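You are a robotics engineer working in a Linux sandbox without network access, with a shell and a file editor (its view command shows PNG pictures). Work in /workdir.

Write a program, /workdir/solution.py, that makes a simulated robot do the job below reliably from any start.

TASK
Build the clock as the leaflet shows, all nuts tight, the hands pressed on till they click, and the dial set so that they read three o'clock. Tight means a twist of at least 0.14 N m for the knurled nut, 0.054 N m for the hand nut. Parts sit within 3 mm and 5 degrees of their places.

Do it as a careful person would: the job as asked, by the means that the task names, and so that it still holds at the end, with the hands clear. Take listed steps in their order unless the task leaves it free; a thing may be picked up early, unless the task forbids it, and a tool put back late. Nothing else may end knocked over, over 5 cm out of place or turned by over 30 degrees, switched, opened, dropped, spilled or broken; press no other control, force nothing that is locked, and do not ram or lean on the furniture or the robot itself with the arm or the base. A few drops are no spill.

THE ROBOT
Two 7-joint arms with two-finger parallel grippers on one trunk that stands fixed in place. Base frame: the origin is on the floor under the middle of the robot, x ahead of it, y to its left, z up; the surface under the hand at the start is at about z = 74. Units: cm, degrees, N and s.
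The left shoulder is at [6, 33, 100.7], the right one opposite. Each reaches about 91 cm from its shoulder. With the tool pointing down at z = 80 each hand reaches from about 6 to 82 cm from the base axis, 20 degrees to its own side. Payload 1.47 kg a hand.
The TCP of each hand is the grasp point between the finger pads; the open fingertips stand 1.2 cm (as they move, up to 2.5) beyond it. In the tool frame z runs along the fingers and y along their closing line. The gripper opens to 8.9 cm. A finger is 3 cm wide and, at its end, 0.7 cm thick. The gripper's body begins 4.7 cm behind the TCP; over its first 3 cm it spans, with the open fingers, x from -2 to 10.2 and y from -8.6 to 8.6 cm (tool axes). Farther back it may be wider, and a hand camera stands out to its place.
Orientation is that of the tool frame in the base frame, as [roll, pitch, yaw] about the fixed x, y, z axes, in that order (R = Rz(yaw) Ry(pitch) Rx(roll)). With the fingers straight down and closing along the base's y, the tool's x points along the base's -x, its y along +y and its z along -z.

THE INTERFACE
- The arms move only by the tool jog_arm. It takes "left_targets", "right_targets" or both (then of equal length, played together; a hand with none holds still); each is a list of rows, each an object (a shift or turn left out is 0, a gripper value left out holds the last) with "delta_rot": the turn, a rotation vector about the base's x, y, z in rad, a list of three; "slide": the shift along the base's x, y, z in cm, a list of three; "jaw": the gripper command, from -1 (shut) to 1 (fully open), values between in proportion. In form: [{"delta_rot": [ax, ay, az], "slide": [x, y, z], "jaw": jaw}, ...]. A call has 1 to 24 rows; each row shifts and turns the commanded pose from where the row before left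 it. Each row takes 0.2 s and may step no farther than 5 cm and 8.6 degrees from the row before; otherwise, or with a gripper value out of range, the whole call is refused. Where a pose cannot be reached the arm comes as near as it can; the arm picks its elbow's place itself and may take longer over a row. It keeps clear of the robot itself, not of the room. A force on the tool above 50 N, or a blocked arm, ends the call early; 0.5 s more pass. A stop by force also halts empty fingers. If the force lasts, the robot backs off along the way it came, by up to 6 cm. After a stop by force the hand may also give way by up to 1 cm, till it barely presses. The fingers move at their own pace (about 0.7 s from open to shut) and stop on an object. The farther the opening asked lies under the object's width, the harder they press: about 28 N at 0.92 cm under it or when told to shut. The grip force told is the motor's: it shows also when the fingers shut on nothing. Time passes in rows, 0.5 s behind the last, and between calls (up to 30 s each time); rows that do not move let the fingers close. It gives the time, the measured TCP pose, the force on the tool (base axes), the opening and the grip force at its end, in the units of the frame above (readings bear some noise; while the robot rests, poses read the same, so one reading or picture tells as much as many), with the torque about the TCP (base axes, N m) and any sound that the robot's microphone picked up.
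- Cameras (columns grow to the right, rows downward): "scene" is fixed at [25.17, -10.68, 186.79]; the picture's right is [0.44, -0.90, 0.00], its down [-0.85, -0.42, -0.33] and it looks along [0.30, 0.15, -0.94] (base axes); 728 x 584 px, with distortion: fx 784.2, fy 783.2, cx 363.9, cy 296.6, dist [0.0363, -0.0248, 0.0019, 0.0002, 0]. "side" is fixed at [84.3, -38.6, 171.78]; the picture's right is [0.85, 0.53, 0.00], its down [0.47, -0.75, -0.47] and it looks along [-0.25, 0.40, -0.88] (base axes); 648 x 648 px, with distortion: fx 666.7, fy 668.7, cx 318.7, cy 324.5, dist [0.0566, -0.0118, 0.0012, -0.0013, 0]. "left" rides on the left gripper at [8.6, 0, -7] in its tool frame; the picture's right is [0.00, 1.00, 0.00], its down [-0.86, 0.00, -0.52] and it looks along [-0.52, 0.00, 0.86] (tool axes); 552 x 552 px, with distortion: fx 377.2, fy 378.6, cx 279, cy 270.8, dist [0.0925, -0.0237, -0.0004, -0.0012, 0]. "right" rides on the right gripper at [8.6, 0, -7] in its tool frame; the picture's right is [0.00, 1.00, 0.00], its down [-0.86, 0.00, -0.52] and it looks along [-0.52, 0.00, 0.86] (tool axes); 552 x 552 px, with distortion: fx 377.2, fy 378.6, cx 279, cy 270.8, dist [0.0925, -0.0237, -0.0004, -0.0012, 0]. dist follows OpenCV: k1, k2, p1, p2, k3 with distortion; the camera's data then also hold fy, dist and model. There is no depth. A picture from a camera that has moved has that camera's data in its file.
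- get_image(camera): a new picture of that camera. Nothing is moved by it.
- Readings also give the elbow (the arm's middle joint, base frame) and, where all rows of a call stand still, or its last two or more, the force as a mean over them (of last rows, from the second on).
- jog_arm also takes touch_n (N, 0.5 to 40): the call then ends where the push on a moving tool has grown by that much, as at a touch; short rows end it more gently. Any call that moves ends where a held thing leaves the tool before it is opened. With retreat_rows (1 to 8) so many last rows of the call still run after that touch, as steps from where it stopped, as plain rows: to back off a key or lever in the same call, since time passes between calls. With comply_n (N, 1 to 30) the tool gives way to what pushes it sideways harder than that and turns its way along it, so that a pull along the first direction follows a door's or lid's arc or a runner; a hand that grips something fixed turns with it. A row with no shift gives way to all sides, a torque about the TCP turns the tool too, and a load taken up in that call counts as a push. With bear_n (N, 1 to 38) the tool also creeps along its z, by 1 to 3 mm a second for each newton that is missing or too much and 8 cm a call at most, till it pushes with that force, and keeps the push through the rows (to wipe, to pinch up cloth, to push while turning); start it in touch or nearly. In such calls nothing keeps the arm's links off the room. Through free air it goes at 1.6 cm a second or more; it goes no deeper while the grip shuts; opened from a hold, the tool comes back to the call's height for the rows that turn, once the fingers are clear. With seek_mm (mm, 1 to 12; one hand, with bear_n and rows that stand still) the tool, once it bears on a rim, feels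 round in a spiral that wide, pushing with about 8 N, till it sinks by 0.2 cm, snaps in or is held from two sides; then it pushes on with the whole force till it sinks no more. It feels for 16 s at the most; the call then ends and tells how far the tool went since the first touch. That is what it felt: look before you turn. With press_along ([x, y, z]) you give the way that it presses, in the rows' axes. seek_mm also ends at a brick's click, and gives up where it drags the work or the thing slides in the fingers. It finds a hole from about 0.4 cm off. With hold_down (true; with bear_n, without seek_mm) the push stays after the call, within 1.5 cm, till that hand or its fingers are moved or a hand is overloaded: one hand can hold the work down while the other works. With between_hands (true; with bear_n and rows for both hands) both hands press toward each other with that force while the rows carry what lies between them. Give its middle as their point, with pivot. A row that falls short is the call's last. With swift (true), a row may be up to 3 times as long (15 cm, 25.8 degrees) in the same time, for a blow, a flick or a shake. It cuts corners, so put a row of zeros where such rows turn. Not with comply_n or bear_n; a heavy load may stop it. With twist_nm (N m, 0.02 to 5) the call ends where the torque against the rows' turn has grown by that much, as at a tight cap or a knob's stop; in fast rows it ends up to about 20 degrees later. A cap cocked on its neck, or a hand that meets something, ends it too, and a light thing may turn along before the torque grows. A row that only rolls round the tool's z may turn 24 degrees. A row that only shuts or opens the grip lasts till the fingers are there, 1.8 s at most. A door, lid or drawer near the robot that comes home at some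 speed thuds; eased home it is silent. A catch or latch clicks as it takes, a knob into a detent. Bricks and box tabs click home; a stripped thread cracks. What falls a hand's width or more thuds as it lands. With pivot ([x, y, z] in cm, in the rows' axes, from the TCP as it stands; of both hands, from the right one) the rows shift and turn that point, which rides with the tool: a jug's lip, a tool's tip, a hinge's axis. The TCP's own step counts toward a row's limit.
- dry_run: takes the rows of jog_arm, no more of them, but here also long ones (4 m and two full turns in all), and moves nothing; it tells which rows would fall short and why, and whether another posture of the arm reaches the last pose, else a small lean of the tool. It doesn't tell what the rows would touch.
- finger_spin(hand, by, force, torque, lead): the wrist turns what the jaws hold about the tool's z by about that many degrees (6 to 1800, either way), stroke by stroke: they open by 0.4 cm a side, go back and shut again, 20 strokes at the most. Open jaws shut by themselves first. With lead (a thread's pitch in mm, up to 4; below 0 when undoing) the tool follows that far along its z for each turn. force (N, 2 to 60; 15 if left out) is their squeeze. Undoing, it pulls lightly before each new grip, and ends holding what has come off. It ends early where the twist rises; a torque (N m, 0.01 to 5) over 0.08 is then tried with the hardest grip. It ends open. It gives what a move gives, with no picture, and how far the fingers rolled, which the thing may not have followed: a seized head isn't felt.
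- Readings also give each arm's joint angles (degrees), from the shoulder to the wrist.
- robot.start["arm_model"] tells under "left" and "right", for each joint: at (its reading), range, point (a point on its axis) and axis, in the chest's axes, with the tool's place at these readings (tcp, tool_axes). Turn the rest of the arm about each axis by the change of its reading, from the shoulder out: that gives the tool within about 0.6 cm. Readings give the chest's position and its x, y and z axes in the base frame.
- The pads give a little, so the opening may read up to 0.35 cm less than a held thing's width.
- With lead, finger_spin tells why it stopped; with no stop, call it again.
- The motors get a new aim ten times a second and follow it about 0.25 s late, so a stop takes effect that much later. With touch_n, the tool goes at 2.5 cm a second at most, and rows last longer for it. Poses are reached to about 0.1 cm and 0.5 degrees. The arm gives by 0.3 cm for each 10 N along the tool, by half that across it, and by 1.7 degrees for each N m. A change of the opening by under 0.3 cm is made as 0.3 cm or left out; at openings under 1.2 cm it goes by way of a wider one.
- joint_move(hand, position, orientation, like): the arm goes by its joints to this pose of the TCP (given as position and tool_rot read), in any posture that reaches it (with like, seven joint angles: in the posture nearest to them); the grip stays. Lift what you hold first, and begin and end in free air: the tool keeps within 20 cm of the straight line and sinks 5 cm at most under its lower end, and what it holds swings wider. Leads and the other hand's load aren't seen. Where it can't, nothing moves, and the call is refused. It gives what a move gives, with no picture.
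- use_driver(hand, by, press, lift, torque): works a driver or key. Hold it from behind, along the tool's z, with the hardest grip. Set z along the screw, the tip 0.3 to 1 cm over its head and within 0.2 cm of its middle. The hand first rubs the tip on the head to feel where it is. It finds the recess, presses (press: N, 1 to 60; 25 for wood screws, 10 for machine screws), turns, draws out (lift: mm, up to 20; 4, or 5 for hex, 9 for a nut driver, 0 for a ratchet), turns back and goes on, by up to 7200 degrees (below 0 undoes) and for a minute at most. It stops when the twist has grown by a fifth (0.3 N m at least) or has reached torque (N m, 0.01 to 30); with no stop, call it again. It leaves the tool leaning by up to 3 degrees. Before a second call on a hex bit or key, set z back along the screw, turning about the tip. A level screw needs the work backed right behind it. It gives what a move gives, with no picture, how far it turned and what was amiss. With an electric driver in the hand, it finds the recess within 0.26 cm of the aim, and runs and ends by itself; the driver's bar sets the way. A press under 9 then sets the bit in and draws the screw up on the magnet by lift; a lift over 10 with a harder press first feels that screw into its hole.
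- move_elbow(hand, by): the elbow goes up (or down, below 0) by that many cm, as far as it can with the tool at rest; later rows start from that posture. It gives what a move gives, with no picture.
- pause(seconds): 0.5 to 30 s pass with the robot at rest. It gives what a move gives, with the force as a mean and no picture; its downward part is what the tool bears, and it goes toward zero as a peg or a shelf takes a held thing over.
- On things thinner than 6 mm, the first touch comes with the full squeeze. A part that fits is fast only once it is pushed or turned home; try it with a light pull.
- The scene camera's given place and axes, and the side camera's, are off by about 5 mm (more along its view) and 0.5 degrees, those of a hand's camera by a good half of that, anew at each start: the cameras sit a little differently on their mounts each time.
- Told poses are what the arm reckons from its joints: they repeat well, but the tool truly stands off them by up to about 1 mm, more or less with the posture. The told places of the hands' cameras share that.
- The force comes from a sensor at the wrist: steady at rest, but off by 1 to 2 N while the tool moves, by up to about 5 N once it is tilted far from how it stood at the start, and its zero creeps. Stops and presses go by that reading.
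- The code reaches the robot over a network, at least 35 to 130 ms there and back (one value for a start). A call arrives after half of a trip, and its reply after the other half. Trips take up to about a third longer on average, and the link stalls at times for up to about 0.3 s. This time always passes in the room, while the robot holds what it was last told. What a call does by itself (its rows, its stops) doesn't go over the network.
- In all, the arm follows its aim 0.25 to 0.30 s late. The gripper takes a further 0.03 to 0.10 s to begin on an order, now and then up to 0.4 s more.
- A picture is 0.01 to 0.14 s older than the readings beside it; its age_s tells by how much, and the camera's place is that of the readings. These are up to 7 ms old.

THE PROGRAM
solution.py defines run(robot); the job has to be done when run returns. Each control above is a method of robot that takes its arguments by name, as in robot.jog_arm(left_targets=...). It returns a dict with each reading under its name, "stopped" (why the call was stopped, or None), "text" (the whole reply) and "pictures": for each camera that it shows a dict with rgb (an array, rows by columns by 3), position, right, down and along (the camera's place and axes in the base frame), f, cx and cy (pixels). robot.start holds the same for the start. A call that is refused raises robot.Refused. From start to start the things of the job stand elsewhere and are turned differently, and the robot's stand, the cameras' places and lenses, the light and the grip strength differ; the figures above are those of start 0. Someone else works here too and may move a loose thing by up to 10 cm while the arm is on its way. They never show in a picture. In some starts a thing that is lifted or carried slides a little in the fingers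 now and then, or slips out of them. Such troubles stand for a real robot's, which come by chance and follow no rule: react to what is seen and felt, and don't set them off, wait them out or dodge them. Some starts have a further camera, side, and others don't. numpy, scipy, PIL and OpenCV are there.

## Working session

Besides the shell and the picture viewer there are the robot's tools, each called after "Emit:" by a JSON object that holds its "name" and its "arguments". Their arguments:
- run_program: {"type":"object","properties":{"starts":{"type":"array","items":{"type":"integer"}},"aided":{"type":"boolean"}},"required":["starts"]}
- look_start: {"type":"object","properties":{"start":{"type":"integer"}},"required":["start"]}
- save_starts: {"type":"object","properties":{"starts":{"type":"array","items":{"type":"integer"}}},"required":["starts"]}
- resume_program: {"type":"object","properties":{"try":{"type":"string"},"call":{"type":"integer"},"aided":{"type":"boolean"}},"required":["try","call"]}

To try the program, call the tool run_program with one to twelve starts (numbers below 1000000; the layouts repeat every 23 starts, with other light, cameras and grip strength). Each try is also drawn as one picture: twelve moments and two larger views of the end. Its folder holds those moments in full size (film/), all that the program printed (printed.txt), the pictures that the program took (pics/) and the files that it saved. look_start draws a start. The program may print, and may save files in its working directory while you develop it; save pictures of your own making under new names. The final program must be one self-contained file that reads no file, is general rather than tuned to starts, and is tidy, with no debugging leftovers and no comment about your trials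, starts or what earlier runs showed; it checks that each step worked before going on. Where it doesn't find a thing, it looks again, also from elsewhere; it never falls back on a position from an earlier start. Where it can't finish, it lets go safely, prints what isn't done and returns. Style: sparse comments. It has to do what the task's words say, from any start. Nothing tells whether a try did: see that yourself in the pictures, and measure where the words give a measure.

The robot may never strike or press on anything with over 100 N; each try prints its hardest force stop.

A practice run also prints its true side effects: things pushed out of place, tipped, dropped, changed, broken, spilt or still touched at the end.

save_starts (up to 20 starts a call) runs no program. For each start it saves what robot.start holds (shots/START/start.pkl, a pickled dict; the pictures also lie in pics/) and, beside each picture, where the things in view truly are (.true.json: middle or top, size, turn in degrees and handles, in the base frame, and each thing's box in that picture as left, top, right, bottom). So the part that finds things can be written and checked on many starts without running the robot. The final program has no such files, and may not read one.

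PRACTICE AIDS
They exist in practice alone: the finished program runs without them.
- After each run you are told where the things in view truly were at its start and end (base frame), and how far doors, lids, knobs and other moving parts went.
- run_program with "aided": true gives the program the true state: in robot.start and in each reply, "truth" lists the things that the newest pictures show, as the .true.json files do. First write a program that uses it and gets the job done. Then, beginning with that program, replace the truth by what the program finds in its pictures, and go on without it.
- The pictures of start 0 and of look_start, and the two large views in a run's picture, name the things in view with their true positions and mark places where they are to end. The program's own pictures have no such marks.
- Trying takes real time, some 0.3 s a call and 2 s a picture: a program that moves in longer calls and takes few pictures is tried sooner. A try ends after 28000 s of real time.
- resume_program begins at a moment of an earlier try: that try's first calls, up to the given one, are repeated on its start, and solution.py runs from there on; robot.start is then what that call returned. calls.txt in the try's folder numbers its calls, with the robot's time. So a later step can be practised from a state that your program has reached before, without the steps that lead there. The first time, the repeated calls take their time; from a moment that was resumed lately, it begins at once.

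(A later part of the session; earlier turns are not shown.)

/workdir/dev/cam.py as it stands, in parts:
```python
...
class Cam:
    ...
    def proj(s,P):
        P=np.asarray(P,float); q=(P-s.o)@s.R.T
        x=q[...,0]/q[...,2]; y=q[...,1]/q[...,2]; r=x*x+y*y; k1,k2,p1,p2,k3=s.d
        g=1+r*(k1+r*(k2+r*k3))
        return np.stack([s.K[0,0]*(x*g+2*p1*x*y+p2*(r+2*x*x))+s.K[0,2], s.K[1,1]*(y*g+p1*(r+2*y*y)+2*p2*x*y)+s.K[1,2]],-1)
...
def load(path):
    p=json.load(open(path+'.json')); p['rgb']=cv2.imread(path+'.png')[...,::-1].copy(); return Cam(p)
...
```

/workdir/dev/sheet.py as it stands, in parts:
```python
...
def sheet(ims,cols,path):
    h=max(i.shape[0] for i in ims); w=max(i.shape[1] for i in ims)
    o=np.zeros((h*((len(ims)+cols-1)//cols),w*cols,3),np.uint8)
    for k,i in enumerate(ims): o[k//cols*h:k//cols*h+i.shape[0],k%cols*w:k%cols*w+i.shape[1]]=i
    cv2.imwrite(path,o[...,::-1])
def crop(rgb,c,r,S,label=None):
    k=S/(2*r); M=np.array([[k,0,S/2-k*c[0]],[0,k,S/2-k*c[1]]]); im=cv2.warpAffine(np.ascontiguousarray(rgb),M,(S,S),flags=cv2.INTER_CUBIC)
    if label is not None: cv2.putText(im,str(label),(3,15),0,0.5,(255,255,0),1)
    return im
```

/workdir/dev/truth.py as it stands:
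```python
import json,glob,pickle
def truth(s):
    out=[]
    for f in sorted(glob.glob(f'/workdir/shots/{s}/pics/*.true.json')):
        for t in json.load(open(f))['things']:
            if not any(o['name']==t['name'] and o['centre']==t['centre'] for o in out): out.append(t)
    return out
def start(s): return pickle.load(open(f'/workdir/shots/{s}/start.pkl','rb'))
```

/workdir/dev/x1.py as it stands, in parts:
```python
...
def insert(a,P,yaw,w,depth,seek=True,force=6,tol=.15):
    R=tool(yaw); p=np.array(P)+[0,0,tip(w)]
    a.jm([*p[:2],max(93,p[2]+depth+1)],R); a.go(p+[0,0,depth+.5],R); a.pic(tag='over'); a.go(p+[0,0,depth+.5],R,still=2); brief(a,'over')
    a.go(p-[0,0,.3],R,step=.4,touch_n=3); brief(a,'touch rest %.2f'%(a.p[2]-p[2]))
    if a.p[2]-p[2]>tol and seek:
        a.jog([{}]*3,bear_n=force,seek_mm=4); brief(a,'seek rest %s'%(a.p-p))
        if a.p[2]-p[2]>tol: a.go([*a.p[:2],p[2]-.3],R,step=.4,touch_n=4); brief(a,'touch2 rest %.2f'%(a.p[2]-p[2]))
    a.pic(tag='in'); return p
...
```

View /workdir/view/a.png

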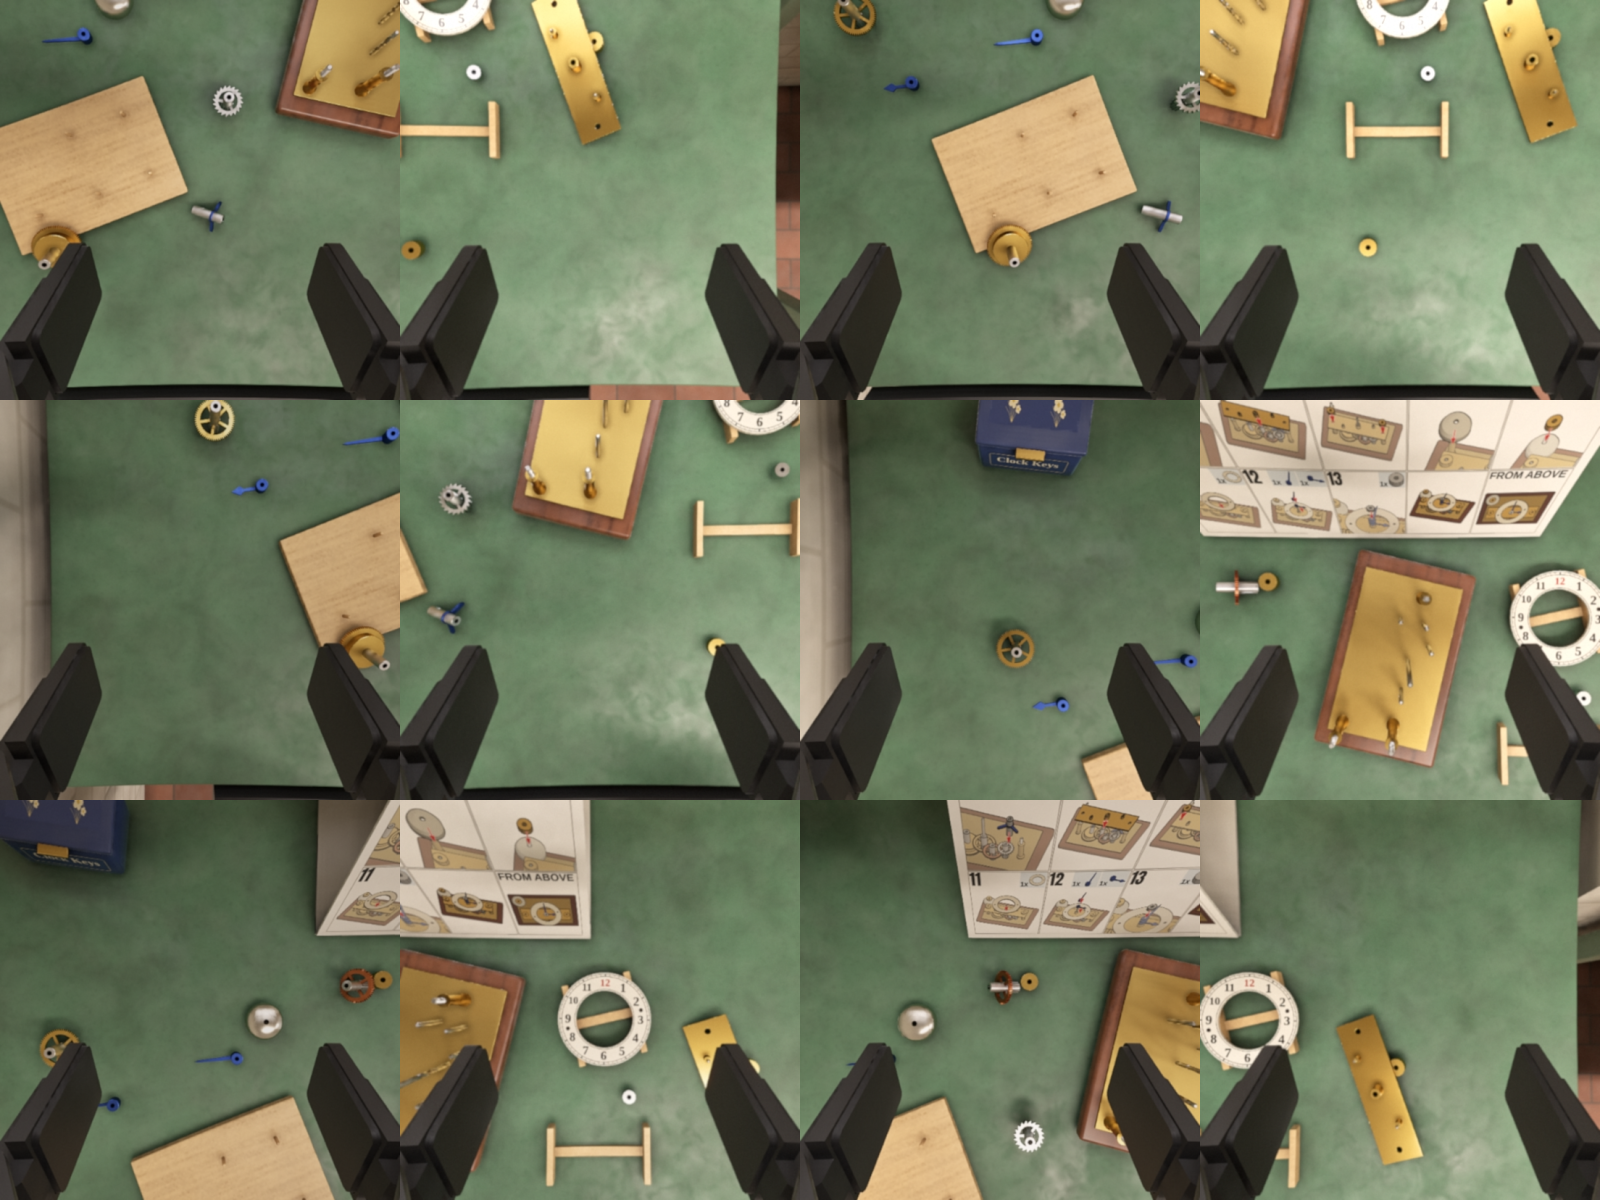

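View /workdir/view/b.png

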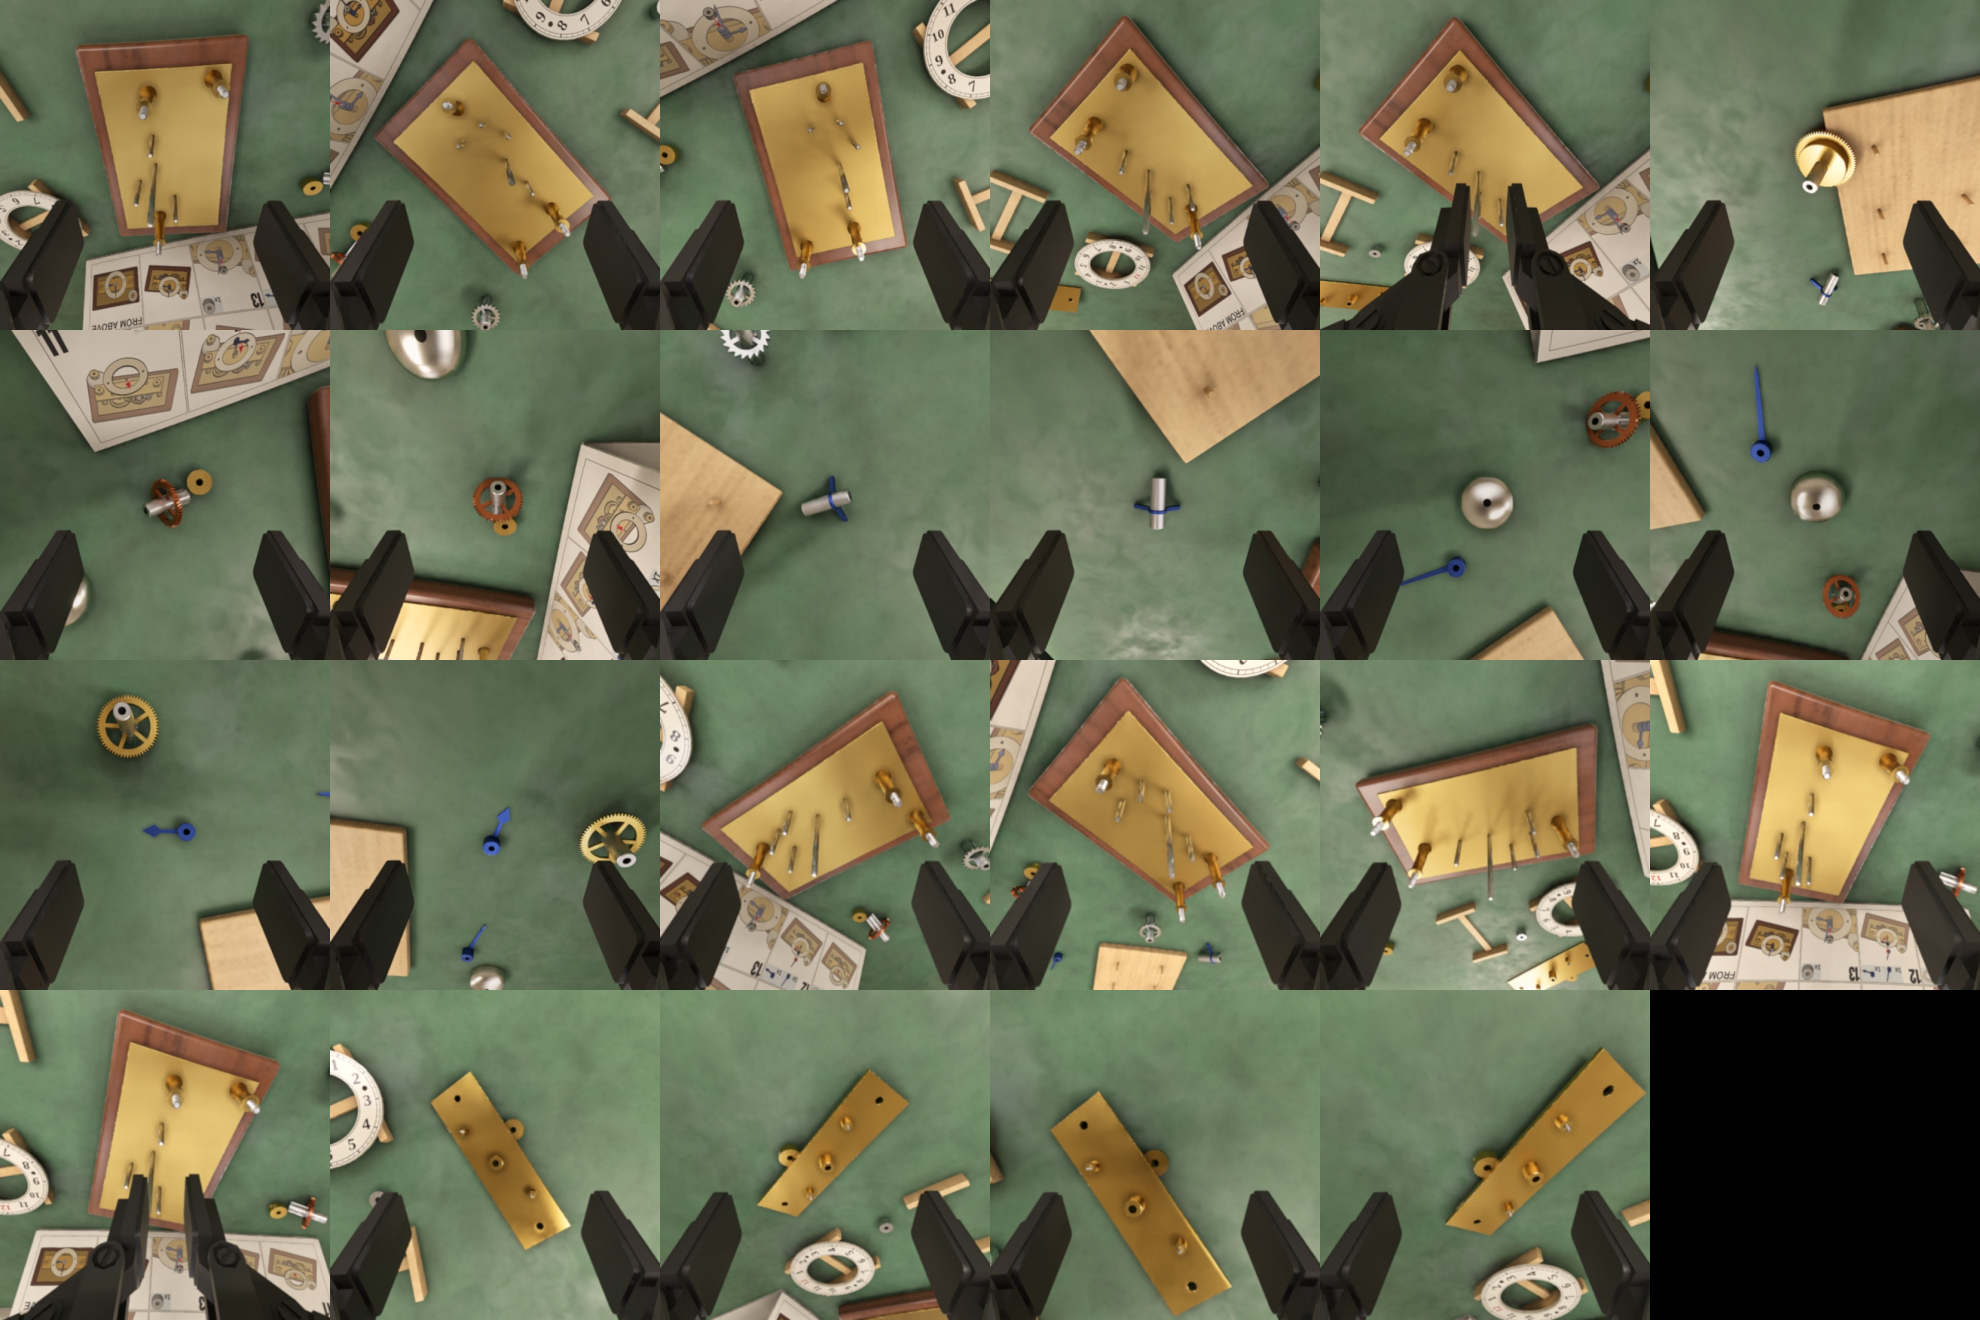

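Emit:
{"name": "run_program", "arguments": {"starts": [46,47,48,49,50,51,52,58,61,63,64,67], "aided": true}}

```text
start 46: the program ran to its end; ended at 102 s after 78 calls; force stops 0; side effects: none; picture: runs/008_start46/film.png
truly, at the start (base frame, cm): clock plinth middle [57.6, 6.3, 79.7], turned -91.0 degrees; spring barrel middle [64.1, 54.3, 76.1], turned -141.0 degrees; centre wheel middle [41.7, 37.5, 77.1], turned -121.0 degrees; copper wheel middle [44.0, 13.1, 76.1], turned -89.0 degrees; escape wheel middle [64.1, 29.0, 76.1], turned -151.0 degrees; clock anchor middle [72.6, 54.0, 76.1], turned -81.0 degrees; front plate middle [71.4, -2.4, 74.8], turned -100.0 degrees; chapter ring middle [67.5, -21.4, 75.5], turned -131.0 degrees; clock bell middle [71.9, 12.7, 74.9], turned -38.0 degrees; knurled nut middle [74.2, 22.5, 74.6], turned 59.0 degrees; knurled nut middle [50.4, -39.2, 74.6], turned 80.0 degrees; hour hand middle [72.0, 31.4, 74.5], turned 134.0 degrees; minute hand middle [59.0, 24.7, 74.5], turned -8.0 degrees; hand nut middle [54.5, -31.0, 74.5], turned 37.0 degrees; knurled nut middle [59.6, -35.7, 74.6], turned -17.0 degrees; plate rest middle [50.1, -18.5, 74.7], turned -90.0 degrees
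truly, at the end (base frame, cm): clock plinth middle [57.6, 6.3, 79.7], turned -91.0 degrees; spring barrel middle [64.1, 54.3, 76.1], turned -141.0 degrees; centre wheel middle [41.7, 37.5, 77.1], turned -121.0 degrees; copper wheel middle [44.0, 13.1, 76.1], turned -89.0 degrees; escape wheel middle [64.1, 29.0, 76.1], turned -151.0 degrees; clock anchor middle [72.6, 54.0, 76.1], turned -81.0 degrees; front plate middle [71.4, -2.4, 74.8], turned -100.0 degrees; chapter ring middle [67.5, -21.4, 75.5], turned -131.0 degrees; clock bell middle [71.9, 12.7, 74.9], turned -38.0 degrees; knurled nut middle [74.2, 22.5, 74.6], turned 59.0 degrees; knurled nut middle [50.4, -39.2, 74.6], turned 80.0 degrees; hour hand middle [72.0, 31.4, 74.5], turned 134.0 degrees; minute hand middle [59.0, 24.7, 74.5], turned -8.0 degrees; hand nut middle [54.5, -31.0, 74.5], turned 37.0 degrees; knurled nut middle [59.6, -35.7, 74.6], turned -17.0 degrees; wheel board middle [47.1, 37.8, 75.2], turned -88.0 degrees
survey 27.94358253479004 18.4
all 124.23882007598877 102.3 Tue Dec 29 10:25:51 2026 Tue Dec 29 10:27:55 2026

start 47: the program ran to its end; ended at 95 s after 74 calls; force stops 0; side effects: none; picture: runs/008_start47/film.png
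truly, at the start (base frame, cm): clock plinth middle [62.6, 3.5, 79.7], turned -90.0 degrees; spring barrel middle [64.6, 53.2, 76.1], turned -164.0 degrees; centre wheel middle [48.7, 11.7, 76.1], turned 92.0 degrees; copper wheel middle [76.8, 35.7, 76.1], turned -27.0 degrees; escape wheel middle [76.2, 12.9, 76.1], turned -38.0 degrees; clock anchor middle [50.4, -11.9, 76.1], turned 93.0 degrees; front plate middle [52.5, -42.1, 74.8], turned 143.0 degrees; chapter ring middle [68.5, -29.6, 75.5], turned -109.0 degrees; clock bell middle [44.2, 38.4, 75.4], turned -144.0 degrees; knurled nut middle [48.3, -3.5, 74.6], turned 8.0 degrees; knurled nut middle [78.3, -41.3, 74.6], turned 34.0 degrees; hour hand middle [76.3, 22.1, 74.5], turned -157.0 degrees; minute hand middle [46.3, 39.2, 74.5], turned -115.0 degrees; hand nut middle [75.8, -0.7, 74.5], turned 96.0 degrees; knurled nut middle [54.8, -38.1, 74.6], turned 64.0 degrees; wheel board middle [61.1, 31.0, 75.2], turned -90.0 degrees
truly, at the end (base frame, cm): clock plinth middle [62.6, 3.5, 79.7], turned -90.0 degrees; spring barrel middle [64.6, 53.2, 76.1], turned -164.0 degrees; centre wheel middle [48.7, 11.7, 76.1], turned 92.0 degrees; copper wheel middle [76.8, 35.7, 76.1], turned -27.0 degrees; escape wheel middle [76.2, 12.9, 76.1], turned -38.0 degrees; clock anchor middle [50.4, -11.9, 76.1], turned 93.0 degrees; front plate middle [52.5, -42.1, 74.8], turned 143.0 degrees; chapter ring middle [68.5, -29.6, 75.5], turned -109.0 degrees; clock bell middle [44.2, 38.4, 75.4], turned -144.0 degrees; knurled nut middle [48.3, -3.5, 74.6], turned 8.0 degrees; knurled nut middle [78.3, -41.3, 74.6], turned 34.0 degrees; hour hand middle [76.3, 22.1, 74.5], turned -157.0 degrees; hand nut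 middle [75.8, -0.7, 74.5], turned 96.0 degrees; knurled nut middle [54.8, -38.1, 74.6], turned 64.0 degrees; plate rest middle [55.1, -23.5, 74.7], turned -90.0 degrees; wheel board middle [61.1, 31.0, 75.2], turned -90.0 degrees
survey 26.575239658355713 17.7
all 116.24828290939331 95.5 Tue Dec 29 10:25:30 2026 Tue Dec 29 10:27:26 2026

start 48: the program ran to its end; ended at 106 s after 78 calls; force stops 0; side effects: none; picture: runs/008_start48/film.png
truly, at the start (base frame, cm): clock plinth middle [57.6, 3.5, 79.7], turned -90.0 degrees; spring barrel middle [68.9, 21.3, 76.1], turned -95.0 degrees; centre wheel middle [70.4, 43.7, 76.1], turned 28.0 degrees; copper wheel middle [42.9, -6.9, 76.1], turned -16.0 degrees; escape wheel middle [73.0, 36.4, 76.1], turned -153.0 degrees; clock anchor middle [66.9, 34.7, 76.1], turned -113.0 degrees; front plate middle [42.7, -38.4, 75.6], turned 116.0 degrees; chapter ring middle [68.4, -28.2, 75.5], turned -120.0 degrees; clock bell middle [39.2, 8.8, 74.9], turned -12.0 degrees; knurled nut middle [69.7, -5.3, 74.6], turned -21.0 degrees; knurled nut middle [42.5, 3.2, 74.6], turned 161.0 degrees; hour hand middle [45.9, 10.0, 74.5], turned -75.0 degrees; minute hand middle [39.7, 42.6, 74.5], turned 8.0 degrees; hand nut middle [65.1, -12.8, 74.5], turned -142.0 degrees; knurled nut middle [34.2, -10.5, 74.6], turned 5.0 degrees; plate rest middle [47.5, -28.1, 74.7], turned -104.0 degrees
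truly, at the end (base frame, cm): clock plinth middle [57.6, 3.5, 79.7], turned -90.0 degrees; spring barrel middle [68.9, 21.3, 76.1], turned -95.0 degrees; centre wheel middle [70.4, 43.7, 76.1], turned 28.0 degrees; copper wheel middle [42.9, -6.9, 76.1], turned -16.0 degrees; escape wheel middle [73.0, 36.4, 76.1], turned -153.0 degrees; clock anchor middle [66.9, 34.7, 76.1], turned -113.0 degrees; front plate middle [42.7, -38.4, 75.6], turned 116.0 degrees; chapter ring middle [68.4, -28.2, 75.5], turned -120.0 degrees; clock bell middle [39.2, 8.8, 74.9], turned -12.0 degrees; knurled nut middle [69.7, -5.3, 74.6], turned -21.0 degrees; knurled nut middle [42.5, 3.2, 74.6], turned 161.0 degrees; hour hand middle [45.9, 10.0, 74.5], turned -75.0 degrees; minute hand middle [39.7, 42.6, 74.5], turned 8.0 degrees; hand nut middle [65.1, -12.8, 74.5], turned -142.0 degrees; knurled nut middle [34.2, -10.5, 74.6], turned 5.0 degrees; plate rest middle [47.5, -28.1, 74.7], turned -104.0 degrees
survey 29.047332763671875 19.1
all 123.54877758026123 105.6 Tue Dec 29 10:26:10 2026 Tue Dec 29 10:28:13 2026

start 49: the program ran to its end; ended at 120 s after 90 calls; force stops 0; side effects: none; picture: runs/008_start49/film.png
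truly, at the start (base frame, cm): clock plinth middle [62.1, -2.7, 79.7], turned -90.0 degrees; spring barrel middle [72.6, 42.7, 76.1], turned -170.0 degrees; centre wheel middle [73.7, 2.9, 76.1], turned 92.0 degrees; copper wheel middle [64.9, 45.7, 76.1], turned -84.0 degrees; escape wheel middle [80.1, 36.8, 76.1], turned -137.0 degrees; clock anchor middle [63.8, 32.7, 77.1], turned 100.0 degrees; front plate middle [70.1, -38.3, 75.7], turned -8.0 degrees; chapter ring middle [69.1, -27.1, 75.5], turned -84.0 degrees; clock bell middle [45.5, 19.8, 74.9], turned -69.0 degrees; knurled nut middle [74.7, 18.0, 74.6], turned 81.0 degrees; hour hand middle [73.8, 28.4, 74.5], turned -17.0 degrees; minute hand middle [78.3, 23.9, 74.5], turned 88.0 degrees; hand nut middle [45.4, 1.5, 74.5], turned 169.0 degrees; knurled nut middle [45.7, -33.3, 74.6], turned 83.0 degrees; plate rest middle [55.9, -30.3, 74.7], turned -70.0 degrees; wheel board middle [61.1, 26.0, 75.2], turned -90.0 degrees
truly, at the end (base frame, cm): clock plinth middle [62.1, -2.7, 79.7], turned -90.0 degrees; spring barrel middle [72.6, 42.7, 76.1], turned -170.0 degrees; centre wheel middle [73.7, 2.9, 76.1], turned 92.0 degrees; copper wheel middle [64.9, 45.7, 76.1], turned -84.0 degrees; escape wheel middle [80.1, 36.8, 76.1], turned -137.0 degrees; clock anchor middle [63.8, 32.7, 77.1], turned 100.0 degrees; front plate middle [70.1, -38.3, 75.7], turned -8.0 degrees; chapter ring middle [69.1, -27.1, 75.5], turned -84.0 degrees; clock bell middle [45.5, 19.8, 74.9], turned -69.0 degrees; knurled nut middle [74.7, 18.0, 74.6], turned 81.0 degrees; hour hand middle [73.8, 28.4, 74.5], turned -17.0 degrees; minute hand middle [78.3, 23.9, 74.5], turned 88.0 degrees; hand nut middle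 [45.4, 1.5, 74.5], turned 169.0 degrees; knurled nut middle [45.7, -33.3, 74.6], turned 83.0 degrees; ring rest middle [69.1, -27.1, 74.7], turned -70.0 degrees; plate rest middle [55.9, -30.3, 74.7], turned -70.0 degrees
truly, parts that move: casket lid turns from 0 (shut) to 100 (open) degrees: -0 at the start, -0 to -0 on the way, -0 at the end
survey 29.50228261947632 20.0
all 142.40298867225647 119.8 Tue Dec 29 10:25:48 2026 Tue Dec 29 10:28:10 2026

start 50: the program ran to its end; ended at 119 s after 90 calls; force stops 0; side effects: none; picture: runs/008_start50/film.png
truly, at the start (base frame, cm): clock plinth middle [63.7, -2.5, 79.7], turned -95.0 degrees; spring barrel middle [54.0, 39.4, 76.6], turned 108.0 degrees; centre wheel middle [74.7, 18.3, 76.1], turned -175.0 degrees; copper wheel middle [47.6, 0.4, 76.1], turned -84.0 degrees; escape wheel middle [74.9, 32.4, 76.1], turned -9.0 degrees; clock anchor middle [62.0, 16.2, 77.1], turned -121.0 degrees; front plate middle [67.2, -50.9, 74.8], turned 73.0 degrees; chapter ring middle [68.3, -26.5, 75.5], turned -113.0 degrees; clock bell middle [50.3, 9.5, 74.9], turned 22.0 degrees; knurled nut middle [65.3, 48.0, 74.6], turned 176.0 degrees; knurled nut middle [52.1, -15.2, 74.6], turned -124.0 degrees; hour hand middle [80.5, 28.2, 74.5], turned -121.0 degrees; minute hand middle [36.3, 10.9, 74.5], turned 154.0 degrees; hand nut middle [77.2, -15.6, 74.5], turned -103.0 degrees; knurled nut middle [63.7, -43.7, 74.6], turned -143.0 degrees; plate rest middle [55.1, -28.5, 74.7], turned -90.0 degrees
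truly, at the end (base frame, cm): clock plinth middle [63.7, -2.5, 79.7], turned -95.0 degrees; spring barrel middle [54.0, 39.4, 76.6], turned 108.0 degrees; centre wheel middle [74.7, 18.3, 76.1], turned -175.0 degrees; copper wheel middle [47.6, 0.4, 76.1], turned -84.0 degrees; escape wheel middle [74.9, 32.4, 76.1], turned -9.0 degrees; clock anchor middle [62.0, 16.2, 77.1], turned -121.0 degrees; front plate middle [67.2, -50.9, 74.8], turned 73.0 degrees; chapter ring middle [68.3, -26.5, 75.5], turned -113.0 degrees; clock bell middle [50.3, 9.5, 74.9], turned 22.0 degrees; knurled nut middle [65.3, 48.0, 74.6], turned 176.0 degrees; knurled nut middle [52.1, -15.2, 74.6], turned -124.0 degrees; hour hand middle [80.5, 28.2, 74.5], turned -121.0 degrees; minute hand middle [36.3, 10.9, 74.5], turned 154.0 degrees; hand nut middle [77.2, -15.6, 74.5], turned -103.0 degrees; knurled nut middle [63.7, -43.7, 74.6], turned -143.0 degrees; ring rest middle [68.3, -26.5, 74.7], turned -99.0 degrees
survey 29.27687907218933 19.8
all 143.53992223739624 119.0 Tue Dec 29 10:25:54 2026 Tue Dec 29 10:28:17 2026

start 51: the program ran to its end; ended at 117 s after 82 calls; force stops 0; side effects: none; picture: runs/008_start51/film.png
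truly, at the start (base frame, cm): clock plinth middle [62.6, 8.5, 79.7], turned -90.0 degrees; spring barrel middle [68.2, 50.9, 76.1], turned 61.0 degrees; centre wheel middle [91.4, 36.0, 76.1], turned -140.0 degrees; copper wheel middle [53.9, 43.0, 77.1], turned -130.0 degrees; escape wheel middle [72.1, 30.9, 76.1], turned 31.0 degrees; clock anchor middle [47.2, 12.4, 76.1], turned -23.0 degrees; front plate middle [68.3, -37.1, 74.8], turned -39.0 degrees; chapter ring middle [71.2, -19.1, 75.5], turned -98.0 degrees; clock bell middle [76.1, 42.3, 74.9], turned 166.0 degrees; knurled nut middle [71.9, 36.5, 74.6], turned -24.0 degrees; knurled nut middle [62.2, -9.2, 74.6], turned 149.0 degrees; hour hand middle [79.5, 34.7, 74.5], turned 125.0 degrees; minute hand middle [78.5, 15.5, 74.5], turned -94.0 degrees; hand nut middle [75.2, 25.6, 74.5], turned -125.0 degrees; knurled nut middle [45.2, 0.6, 74.6], turned 62.0 degrees; wheel board middle [58.6, 34.4, 75.2], turned -98.0 degrees
truly, at the end (base frame, cm): clock plinth middle [62.6, 8.5, 79.7], turned -90.0 degrees; spring barrel middle [68.2, 50.9, 76.1], turned 61.0 degrees; centre wheel middle [91.4, 36.0, 76.1], turned -140.0 degrees; copper wheel middle [53.9, 43.0, 77.1], turned -130.0 degrees; escape wheel middle [72.1, 30.9, 76.1], turned 31.0 degrees; clock anchor middle [47.2, 12.4, 76.1], turned -23.0 degrees; front plate middle [68.3, -37.1, 74.8], turned -39.0 degrees; chapter ring middle [71.2, -19.1, 75.5], turned -98.0 degrees; clock bell middle [76.1, 42.3, 74.9], turned 166.0 degrees; knurled nut middle [71.9, 36.5, 74.6], turned -24.0 degrees; knurled nut middle [62.2, -9.2, 74.6], turned 149.0 degrees; hour hand middle [79.5, 34.7, 74.5], turned 125.0 degrees; minute hand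 middle [78.5, 15.5, 74.5], turned -94.0 degrees; hand nut middle [75.2, 25.6, 74.5], turned -125.0 degrees; knurled nut middle [45.2, 0.6, 74.6], turned 62.0 degrees; plate rest middle [55.1, -18.5, 74.7], turned -90.0 degrees
truly, parts that move: casket lid turns from 0 (shut) to 100 (open) degrees: -0 at the start, -0 to -0 on the way, -0 at the end
survey 28.950075387954712 20.6
all 133.80858445167542 117.1 Tue Dec 29 10:26:16 2026 Tue Dec 29 10:28:29 2026

start 52: the program ran to its end; ended at 106 s after 82 calls; force stops 0; side effects: none; picture: runs/008_start52/film.png
truly, at the start (base frame, cm): clock plinth middle [46.3, 6.6, 79.7], turned -80.0 degrees; spring barrel middle [63.8, 57.9, 76.1], turned 1.0 degrees; centre wheel middle [60.9, 5.8, 76.1], turned -2.0 degrees; copper wheel middle [73.6, 30.3, 76.1], turned -9.0 degrees; escape wheel middle [43.2, 28.3, 76.1], turned -79.0 degrees; clock anchor middle [38.5, 39.2, 76.1], turned 94.0 degrees; front plate middle [50.4, -30.8, 75.8], turned 135.0 degrees; chapter ring middle [62.6, -20.5, 75.5], turned -91.0 degrees; clock bell middle [70.0, 10.9, 74.9], turned 100.0 degrees; knurled nut middle [72.4, 18.6, 74.6], turned -35.0 degrees; knurled nut middle [60.7, -9.5, 74.6], turned -91.0 degrees; hour hand middle [78.9, 44.3, 74.5], turned -143.0 degrees; minute hand middle [79.5, 37.4, 74.5], turned 152.0 degrees; hand nut middle [73.2, -19.1, 74.5], turned -50.0 degrees; knurled nut middle [60.7, -1.2, 74.6], turned 92.0 degrees; wheel board middle [56.1, 36.0, 75.2], turned -90.0 degrees
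truly, at the end (base frame, cm): clock plinth middle [46.3, 6.6, 79.7], turned -80.0 degrees; spring barrel middle [63.8, 57.9, 76.1], turned 1.0 degrees; centre wheel middle [60.9, 5.8, 76.1], turned -2.0 degrees; copper wheel middle [73.6, 30.3, 76.1], turned -9.0 degrees; escape wheel middle [43.2, 28.3, 76.1], turned -79.0 degrees; clock anchor middle [38.5, 39.2, 76.1], turned 94.0 degrees; front plate middle [50.4, -30.8, 75.8], turned 135.0 degrees; chapter ring middle [62.6, -20.5, 75.5], turned -91.0 degrees; clock bell middle [70.0, 10.9, 74.9], turned 100.0 degrees; knurled nut middle [72.4, 18.6, 74.6], turned -35.0 degrees; knurled nut middle [60.7, -9.5, 74.6], turned -91.0 degrees; hour hand middle [78.9, 44.3, 74.5], turned -143.0 degrees; minute hand middle [79.5, 37.4, 74.5], turned 152.0 degrees; hand nut middle [73.2, -19.1, 74.5], turned -50.0 degrees; knurled nut middle [60.7, -1.2, 74.6], turned 92.0 degrees; plate rest middle [41.9, -23.6, 74.7], turned -70.0 degrees
truly, parts that move: casket lid turns from 0 (shut) to 100 (open) degrees: -0 at the start, -0 to -0 on the way, -0 at the end
survey 25.78394365310669 17.1
all 125.43537664413452 106.0 Tue Dec 29 10:26:14 2026 Tue Dec 29 10:28:20 2026

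start 58: the program ran to its end; ended at 100 s after 78 calls; force stops 0; side effects: none; picture: runs/008_start58/film.png
truly, at the start (base frame, cm): clock plinth middle [56.1, 1.0, 79.7], turned -94.0 degrees; spring barrel middle [80.2, 36.4, 76.1], turned -81.0 degrees; centre wheel middle [57.8, 50.1, 76.1], turned -179.0 degrees; copper wheel middle [70.1, 8.3, 76.1], turned 31.0 degrees; escape wheel middle [38.4, 41.4, 76.1], turned 136.0 degrees; clock anchor middle [56.4, 27.2, 77.1], turned -52.0 degrees; front plate middle [63.5, -43.5, 74.8], turned -15.0 degrees; chapter ring middle [64.4, -22.7, 75.5], turned -124.0 degrees; clock bell middle [58.3, 35.0, 75.9], turned -7.0 degrees; knurled nut middle [44.5, 16.2, 74.6], turned 128.0 degrees; knurled nut middle [71.7, -6.0, 74.6], turned -142.0 degrees; hour hand middle [34.8, 23.7, 74.5], turned -57.0 degrees; minute hand middle [75.1, 30.3, 74.5], turned 68.0 degrees; hand nut middle [44.1, -14.9, 74.5], turned -14.0 degrees; knurled nut middle [70.7, -34.8, 74.6], turned 14.0 degrees; plate rest middle [50.1, -23.5, 74.7], turned -90.0 degrees
truly, at the end (base frame, cm): clock plinth middle [56.1, 1.0, 79.7], turned -94.0 degrees; spring barrel middle [80.2, 36.4, 76.1], turned -81.0 degrees; centre wheel middle [57.8, 50.1, 76.1], turned -179.0 degrees; copper wheel middle [70.1, 8.3, 76.1], turned 31.0 degrees; escape wheel middle [38.4, 41.4, 76.1], turned 136.0 degrees; clock anchor middle [56.4, 27.2, 77.1], turned -52.0 degrees; front plate middle [63.5, -43.5, 74.8], turned -15.0 degrees; chapter ring middle [64.4, -22.7, 75.5], turned -124.0 degrees; clock bell middle [58.3, 35.0, 75.9], turned -7.0 degrees; knurled nut middle [44.5, 16.2, 74.6], turned 128.0 degrees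; knurled nut middle [71.7, -6.0, 74.6], turned -142.0 degrees; hour hand middle [34.8, 23.7, 74.5], turned -57.0 degrees; minute hand middle [75.1, 30.3, 74.5], turned 68.0 degrees; hand nut middle [44.1, -14.9, 74.5], turned -14.0 degrees; knurled nut middle [70.7, -34.8, 74.6], turned 14.0 degrees; plate rest middle [50.1, -23.5, 74.7], turned -90.0 degrees
survey 28.526777029037476 19.4
all 122.48565244674683 99.5 Tue Dec 29 10:25:32 2026 Tue Dec 29 10:27:35 2026

start 61: the program ran to its end; ended at 127 s after 98 calls; force stops 0; side effects: none; picture: runs/008_start61/film.png
truly, at the start (base frame, cm): clock plinth middle [52.5, -16.3, 79.7], turned 1.0 degrees; spring barrel middle [78.4, 21.0, 76.1], turned -148.0 degrees; centre wheel middle [44.2, 12.6, 77.1], turned -92.0 degrees; copper wheel middle [75.8, -3.1, 76.1], turned -141.0 degrees; escape wheel middle [74.3, -17.5, 76.1], turned -33.0 degrees; clock anchor middle [57.0, -3.3, 76.1], turned -175.0 degrees; front plate middle [60.4, -52.0, 75.5], turned 176.0 degrees; chapter ring middle [68.0, -39.8, 75.5], turned -110.0 degrees; clock bell middle [54.9, 27.1, 75.9], turned 63.0 degrees; knurled nut middle [68.7, -13.8, 74.6], turned 79.0 degrees; knurled nut middle [62.6, -55.0, 74.7], turned -12.0 degrees; hour hand middle [49.2, -3.8, 74.5], turned -16.0 degrees; minute hand middle [69.5, -7.7, 74.5], turned 177.0 degrees; hand nut middle [78.1, 6.6, 74.5], turned -31.0 degrees; knurled nut middle [58.4, -28.4, 74.6], turned 54.0 degrees; plate rest middle [55.1, -38.5, 74.7], turned -90.0 degrees
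truly, at the end (base frame, cm): clock plinth middle [52.5, -16.3, 79.7], turned 1.0 degrees; spring barrel middle [78.4, 21.0, 76.1], turned -148.0 degrees; centre wheel middle [44.2, 12.6, 77.1], turned -92.0 degrees; copper wheel middle [75.8, -3.1, 76.1], turned -141.0 degrees; escape wheel middle [74.3, -17.5, 76.1], turned -33.0 degrees; clock anchor middle [57.0, -3.3, 76.1], turned -175.0 degrees; front plate middle [60.4, -52.0, 75.5], turned 176.0 degrees; chapter ring middle [68.0, -39.8, 75.5], turned -110.0 degrees; clock bell middle [54.9, 27.1, 75.9], turned 63.0 degrees; knurled nut middle [68.7, -13.8, 74.6], turned 79.0 degrees; knurled nut middle [62.6, -55.0, 74.7], turned -12.0 degrees; hour hand middle [49.2, -3.8, 74.5], turned -16.0 degrees; minute hand middle [69.5, -7.7, 74.5], turned 177.0 degrees; hand nut middle [78.1, 6.6, 74.5], turned -31.0 degrees; knurled nut middle [58.4, -28.4, 74.6], turned 54.0 degrees; wheel board middle [51.5, 18.2, 75.2], turned -104.0 degrees
survey 26.631312131881714 17.9
all 152.60897517204285 127.0 Tue Dec 29 10:25:33 2026 Tue Dec 29 10:28:05 2026

start 63: the program ran to its end; ended at 107 s after 82 calls; force stops 0; side effects: none; picture: runs/008_start63/film.png
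truly, at the start (base frame, cm): clock plinth middle [61.4, -8.5, 79.7], turned -64.0 degrees; spring barrel middle [81.8, 23.4, 76.1], turned 94.0 degrees; centre wheel middle [34.0, 14.5, 76.1], turned -24.0 degrees; copper wheel middle [69.6, 13.2, 76.1], turned -86.0 degrees; escape wheel middle [41.5, 2.0, 76.1], turned 26.0 degrees; clock anchor middle [79.4, 37.1, 76.1], turned -145.0 degrees; front plate middle [45.7, -36.9, 76.1], turned -98.0 degrees; chapter ring middle [64.8, -30.8, 75.5], turned -95.0 degrees; clock bell middle [60.4, 20.4, 75.9], turned 45.0 degrees; knurled nut middle [72.7, 21.2, 74.6], turned 149.0 degrees; knurled nut middle [56.4, -46.1, 74.6], turned 63.0 degrees; hour hand middle [42.4, 13.2, 74.5], turned 73.0 degrees; minute hand middle [47.0, 40.6, 74.5], turned 36.0 degrees; hand nut middle [42.0, -14.7, 74.5], turned 163.0 degrees; knurled nut middle [72.8, -45.4, 74.6], turned 84.0 degrees; plate rest middle [45.3, -33.0, 74.7], turned -79.0 degrees
truly, at the end (base frame, cm): clock plinth middle [61.4, -8.5, 79.7], turned -64.0 degrees; spring barrel middle [81.8, 23.4, 76.1], turned 94.0 degrees; centre wheel middle [34.0, 14.5, 76.1], turned -24.0 degrees; copper wheel middle [69.6, 13.2, 76.1], turned -86.0 degrees; escape wheel middle [41.5, 2.0, 76.1], turned 26.0 degrees; clock anchor middle [79.4, 37.1, 76.1], turned -145.0 degrees; front plate middle [45.7, -36.9, 76.1], turned -98.0 degrees; chapter ring middle [64.8, -30.8, 75.5], turned -95.0 degrees; clock bell middle [60.4, 20.4, 75.9], turned 45.0 degrees; knurled nut middle [72.7, 21.2, 74.6], turned 149.0 degrees; knurled nut middle [56.4, -46.1, 74.6], turned 63.0 degrees; hour hand middle [42.4, 13.2, 74.5], turned 73.0 degrees; minute hand middle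 [47.0, 40.6, 74.5], turned 36.0 degrees; hand nut middle [42.0, -14.7, 74.5], turned 163.0 degrees; knurled nut middle [72.8, -45.4, 74.6], turned 84.0 degrees; plate rest middle [45.3, -33.0, 74.7], turned -79.0 degrees
survey 28.802759647369385 19.2
all 129.27304649353027 106.6 Tue Dec 29 10:25:53 2026 Tue Dec 29 10:28:02 2026

start 64: the program ran to its end; ended at 99 s after 78 calls; force stops 0; side effects: none; picture: runs/008_start64/film.png
truly, at the start (base frame, cm): clock plinth middle [37.1, -4.1, 79.7], turned -55.0 degrees; spring barrel middle [69.6, 19.8, 76.1], turned 137.0 degrees; centre wheel middle [78.0, 31.3, 76.1], turned -133.0 degrees; copper wheel middle [68.4, 32.0, 76.1], turned -149.0 degrees; escape wheel middle [60.0, -2.4, 76.1], turned 8.0 degrees; clock anchor middle [41.9, 27.7, 76.1], turned 174.0 degrees; front plate middle [42.2, -31.8, 76.0], turned -34.0 degrees; chapter ring middle [65.0, -30.7, 75.5], turned -94.0 degrees; clock bell middle [52.2, 32.1, 76.0], turned 26.0 degrees; knurled nut middle [71.2, -7.2, 74.6], turned 50.0 degrees; knurled nut middle [78.6, -22.0, 74.6], turned 164.0 degrees; hour hand middle [62.9, 40.0, 74.5], turned 71.0 degrees; minute hand middle [41.9, 34.7, 74.5], turned 48.0 degrees; hand nut middle [70.0, -17.6, 74.5], turned -112.0 degrees; plate rest middle [49.4, -28.3, 74.7], turned -88.0 degrees; ring rest middle [65.0, -30.7, 74.7], turned -80.0 degrees
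truly, at the end (base frame, cm): clock plinth middle [37.1, -4.1, 79.7], turned -55.0 degrees; spring barrel middle [69.6, 19.8, 76.1], turned 137.0 degrees; centre wheel middle [78.0, 31.3, 76.1], turned -133.0 degrees; copper wheel middle [68.4, 32.0, 76.1], turned -149.0 degrees; escape wheel middle [60.0, -2.4, 76.1], turned 8.0 degrees; clock anchor middle [41.9, 27.7, 76.1], turned 174.0 degrees; front plate middle [42.2, -31.8, 76.0], turned -34.0 degrees; chapter ring middle [65.0, -30.7, 75.5], turned -94.0 degrees; clock bell middle [52.2, 32.1, 76.0], turned 26.0 degrees; knurled nut middle [71.2, -7.2, 74.6], turned 50.0 degrees; knurled nut middle [78.6, -22.0, 74.6], turned 164.0 degrees; hour hand middle [62.9, 40.0, 74.5], turned 71.0 degrees; minute hand middle [41.9, 34.7, 74.5], turned 48.0 degrees; hand nut middle [70.0, -17.6, 74.5], turned -112.0 degrees; plate rest middle [49.4, -28.3, 74.7], turned -88.0 degrees; ring rest middle [65.0, -30.7, 74.7], turned -80.0 degrees
truly, parts that move: casket lid turns from 0 (shut) to 100 (open) degrees: -0 at the start, -0 to -0 on the way, -0 at the end
survey 27.730708122253418 19.3
all 121.9207854270935 98.8 Tue Dec 29 10:25:33 2026 Tue Dec 29 10:27:35 2026

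start 67: the program ran to its end; ended at 120 s after 90 calls; force stops 0; side effects: none; picture: runs/008_start67/film.png
truly, at the start (base frame, cm): clock plinth middle [54.1, -8.9, 79.7], turned 13.0 degrees; spring barrel middle [84.7, 9.5, 76.1], turned -88.0 degrees; centre wheel middle [80.4, 2.4, 76.1], turned -178.0 degrees; copper wheel middle [72.9, -15.7, 76.1], turned -44.0 degrees; escape wheel middle [69.5, 24.5, 77.1], turned -15.0 degrees; clock anchor middle [51.1, 8.3, 76.1], turned -65.0 degrees; front plate middle [47.3, -52.1, 75.8], turned -94.0 degrees; chapter ring middle [63.8, -35.3, 75.5], turned -102.0 degrees; clock bell middle [60.5, 26.7, 75.6], turned 97.0 degrees; knurled nut middle [34.1, -4.5, 74.6], turned 144.0 degrees; knurled nut middle [73.8, -53.6, 74.6], turned -64.0 degrees; hour hand middle [42.5, 13.3, 74.5], turned -22.0 degrees; minute hand middle [80.8, 32.6, 74.5], turned -68.0 degrees; hand nut middle [50.9, -21.6, 74.5], turned -25.0 degrees; plate rest middle [50.5, -38.4, 74.7], turned -97.0 degrees; wheel board middle [63.7, 15.0, 75.2], turned -80.0 degrees
truly, at the end (base frame, cm): clock plinth middle [54.1, -8.9, 79.7], turned 13.0 degrees; spring barrel middle [84.7, 9.5, 76.1], turned -88.0 degrees; centre wheel middle [80.4, 2.4, 76.1], turned -178.0 degrees; copper wheel middle [72.9, -15.7, 76.1], turned -44.0 degrees; escape wheel middle [69.5, 24.5, 77.1], turned -15.0 degrees; clock anchor middle [51.1, 8.3, 76.1], turned -65.0 degrees; front plate middle [47.3, -52.1, 75.8], turned -94.0 degrees; chapter ring middle [63.8, -35.3, 75.5], turned -102.0 degrees; clock bell middle [60.5, 26.7, 75.6], turned 97.0 degrees; knurled nut middle [34.1, -4.5, 74.6], turned 144.0 degrees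; knurled nut middle [73.8, -53.6, 74.6], turned -64.0 degrees; hour hand middle [42.5, 13.3, 74.5], turned -22.0 degrees; minute hand middle [80.8, 32.6, 74.5], turned -68.0 degrees; hand nut middle [50.9, -21.6, 74.5], turned -25.0 degrees; plate rest middle [50.5, -38.4, 74.7], turned -97.0 degrees; ring rest middle [63.8, -35.3, 74.7], turned -88.0 degrees
truly, parts that move: casket lid turns from 0 (shut) to 100 (open) degrees: -0 at the start, -0 to -0 on the way, -0 at the end
survey 28.767815828323364 18.7
all 143.19541096687317 119.5 Tue Dec 29 10:26:17 2026 Tue Dec 29 10:28:40 2026
```

```bash
cd /workdir
cat > dev/data.py <<'E'
import pickle,glob,numpy as np
from truth import truth
def log(s): return pickle.load(open(glob.glob(f'/workdir/runs/00[78]_start{s}/log.pkl')[0],'rb'))
ALL=[46,47,48,49,50,51,52,57,58,59,60,61,63,64,67]
def things(L):
    out=[]
    for l in L:
        for t in l['truth'] or []:
            if not any(o['name']==t['name'] and np.linalg.norm(np.subtract(o['centre'],t['centre']))<.5 for o in out): out.append(t)
    return out
E
cat > /tmp/a.py <<'E'
import sys; sys.path.insert(0,'/workdir/dev')
from data import *; from sheet import *
ims=[]
for s in (46,47,48,58,67,64):
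    L=log(s); T=things(L)
    for name in('clock bell','hour hand'):
        t=[t for t in T if t['name']==name][0]
        for l in L:
            if l['tag']==name:
                c=Cam(l['pic']); ims.append(crop(c.rgb,c.proj(t['centre']),75,300,s))
print(t); print([t for t in T if t['name']=='clock bell'])
sheet(ims,6,'/workdir/view/a.png')
E
python /tmp/a.py
```

```text
{'name': 'hour hand', 'centre': [62.9, 40.0, 74.5], 'size': [4.5, 1.4, 1.0], 'yaw': 71.0, 'tilt': 0, 'foot_top_z': [74.0, 75.0]}
[{'name': 'clock bell', 'centre': [52.2, 32.1, 76.0], 'size': [4.6, 4.6, 1.8], 'yaw': 26.0, 'tilt': 2, 'foot_top_z': [75.0, 77.0]}]
```

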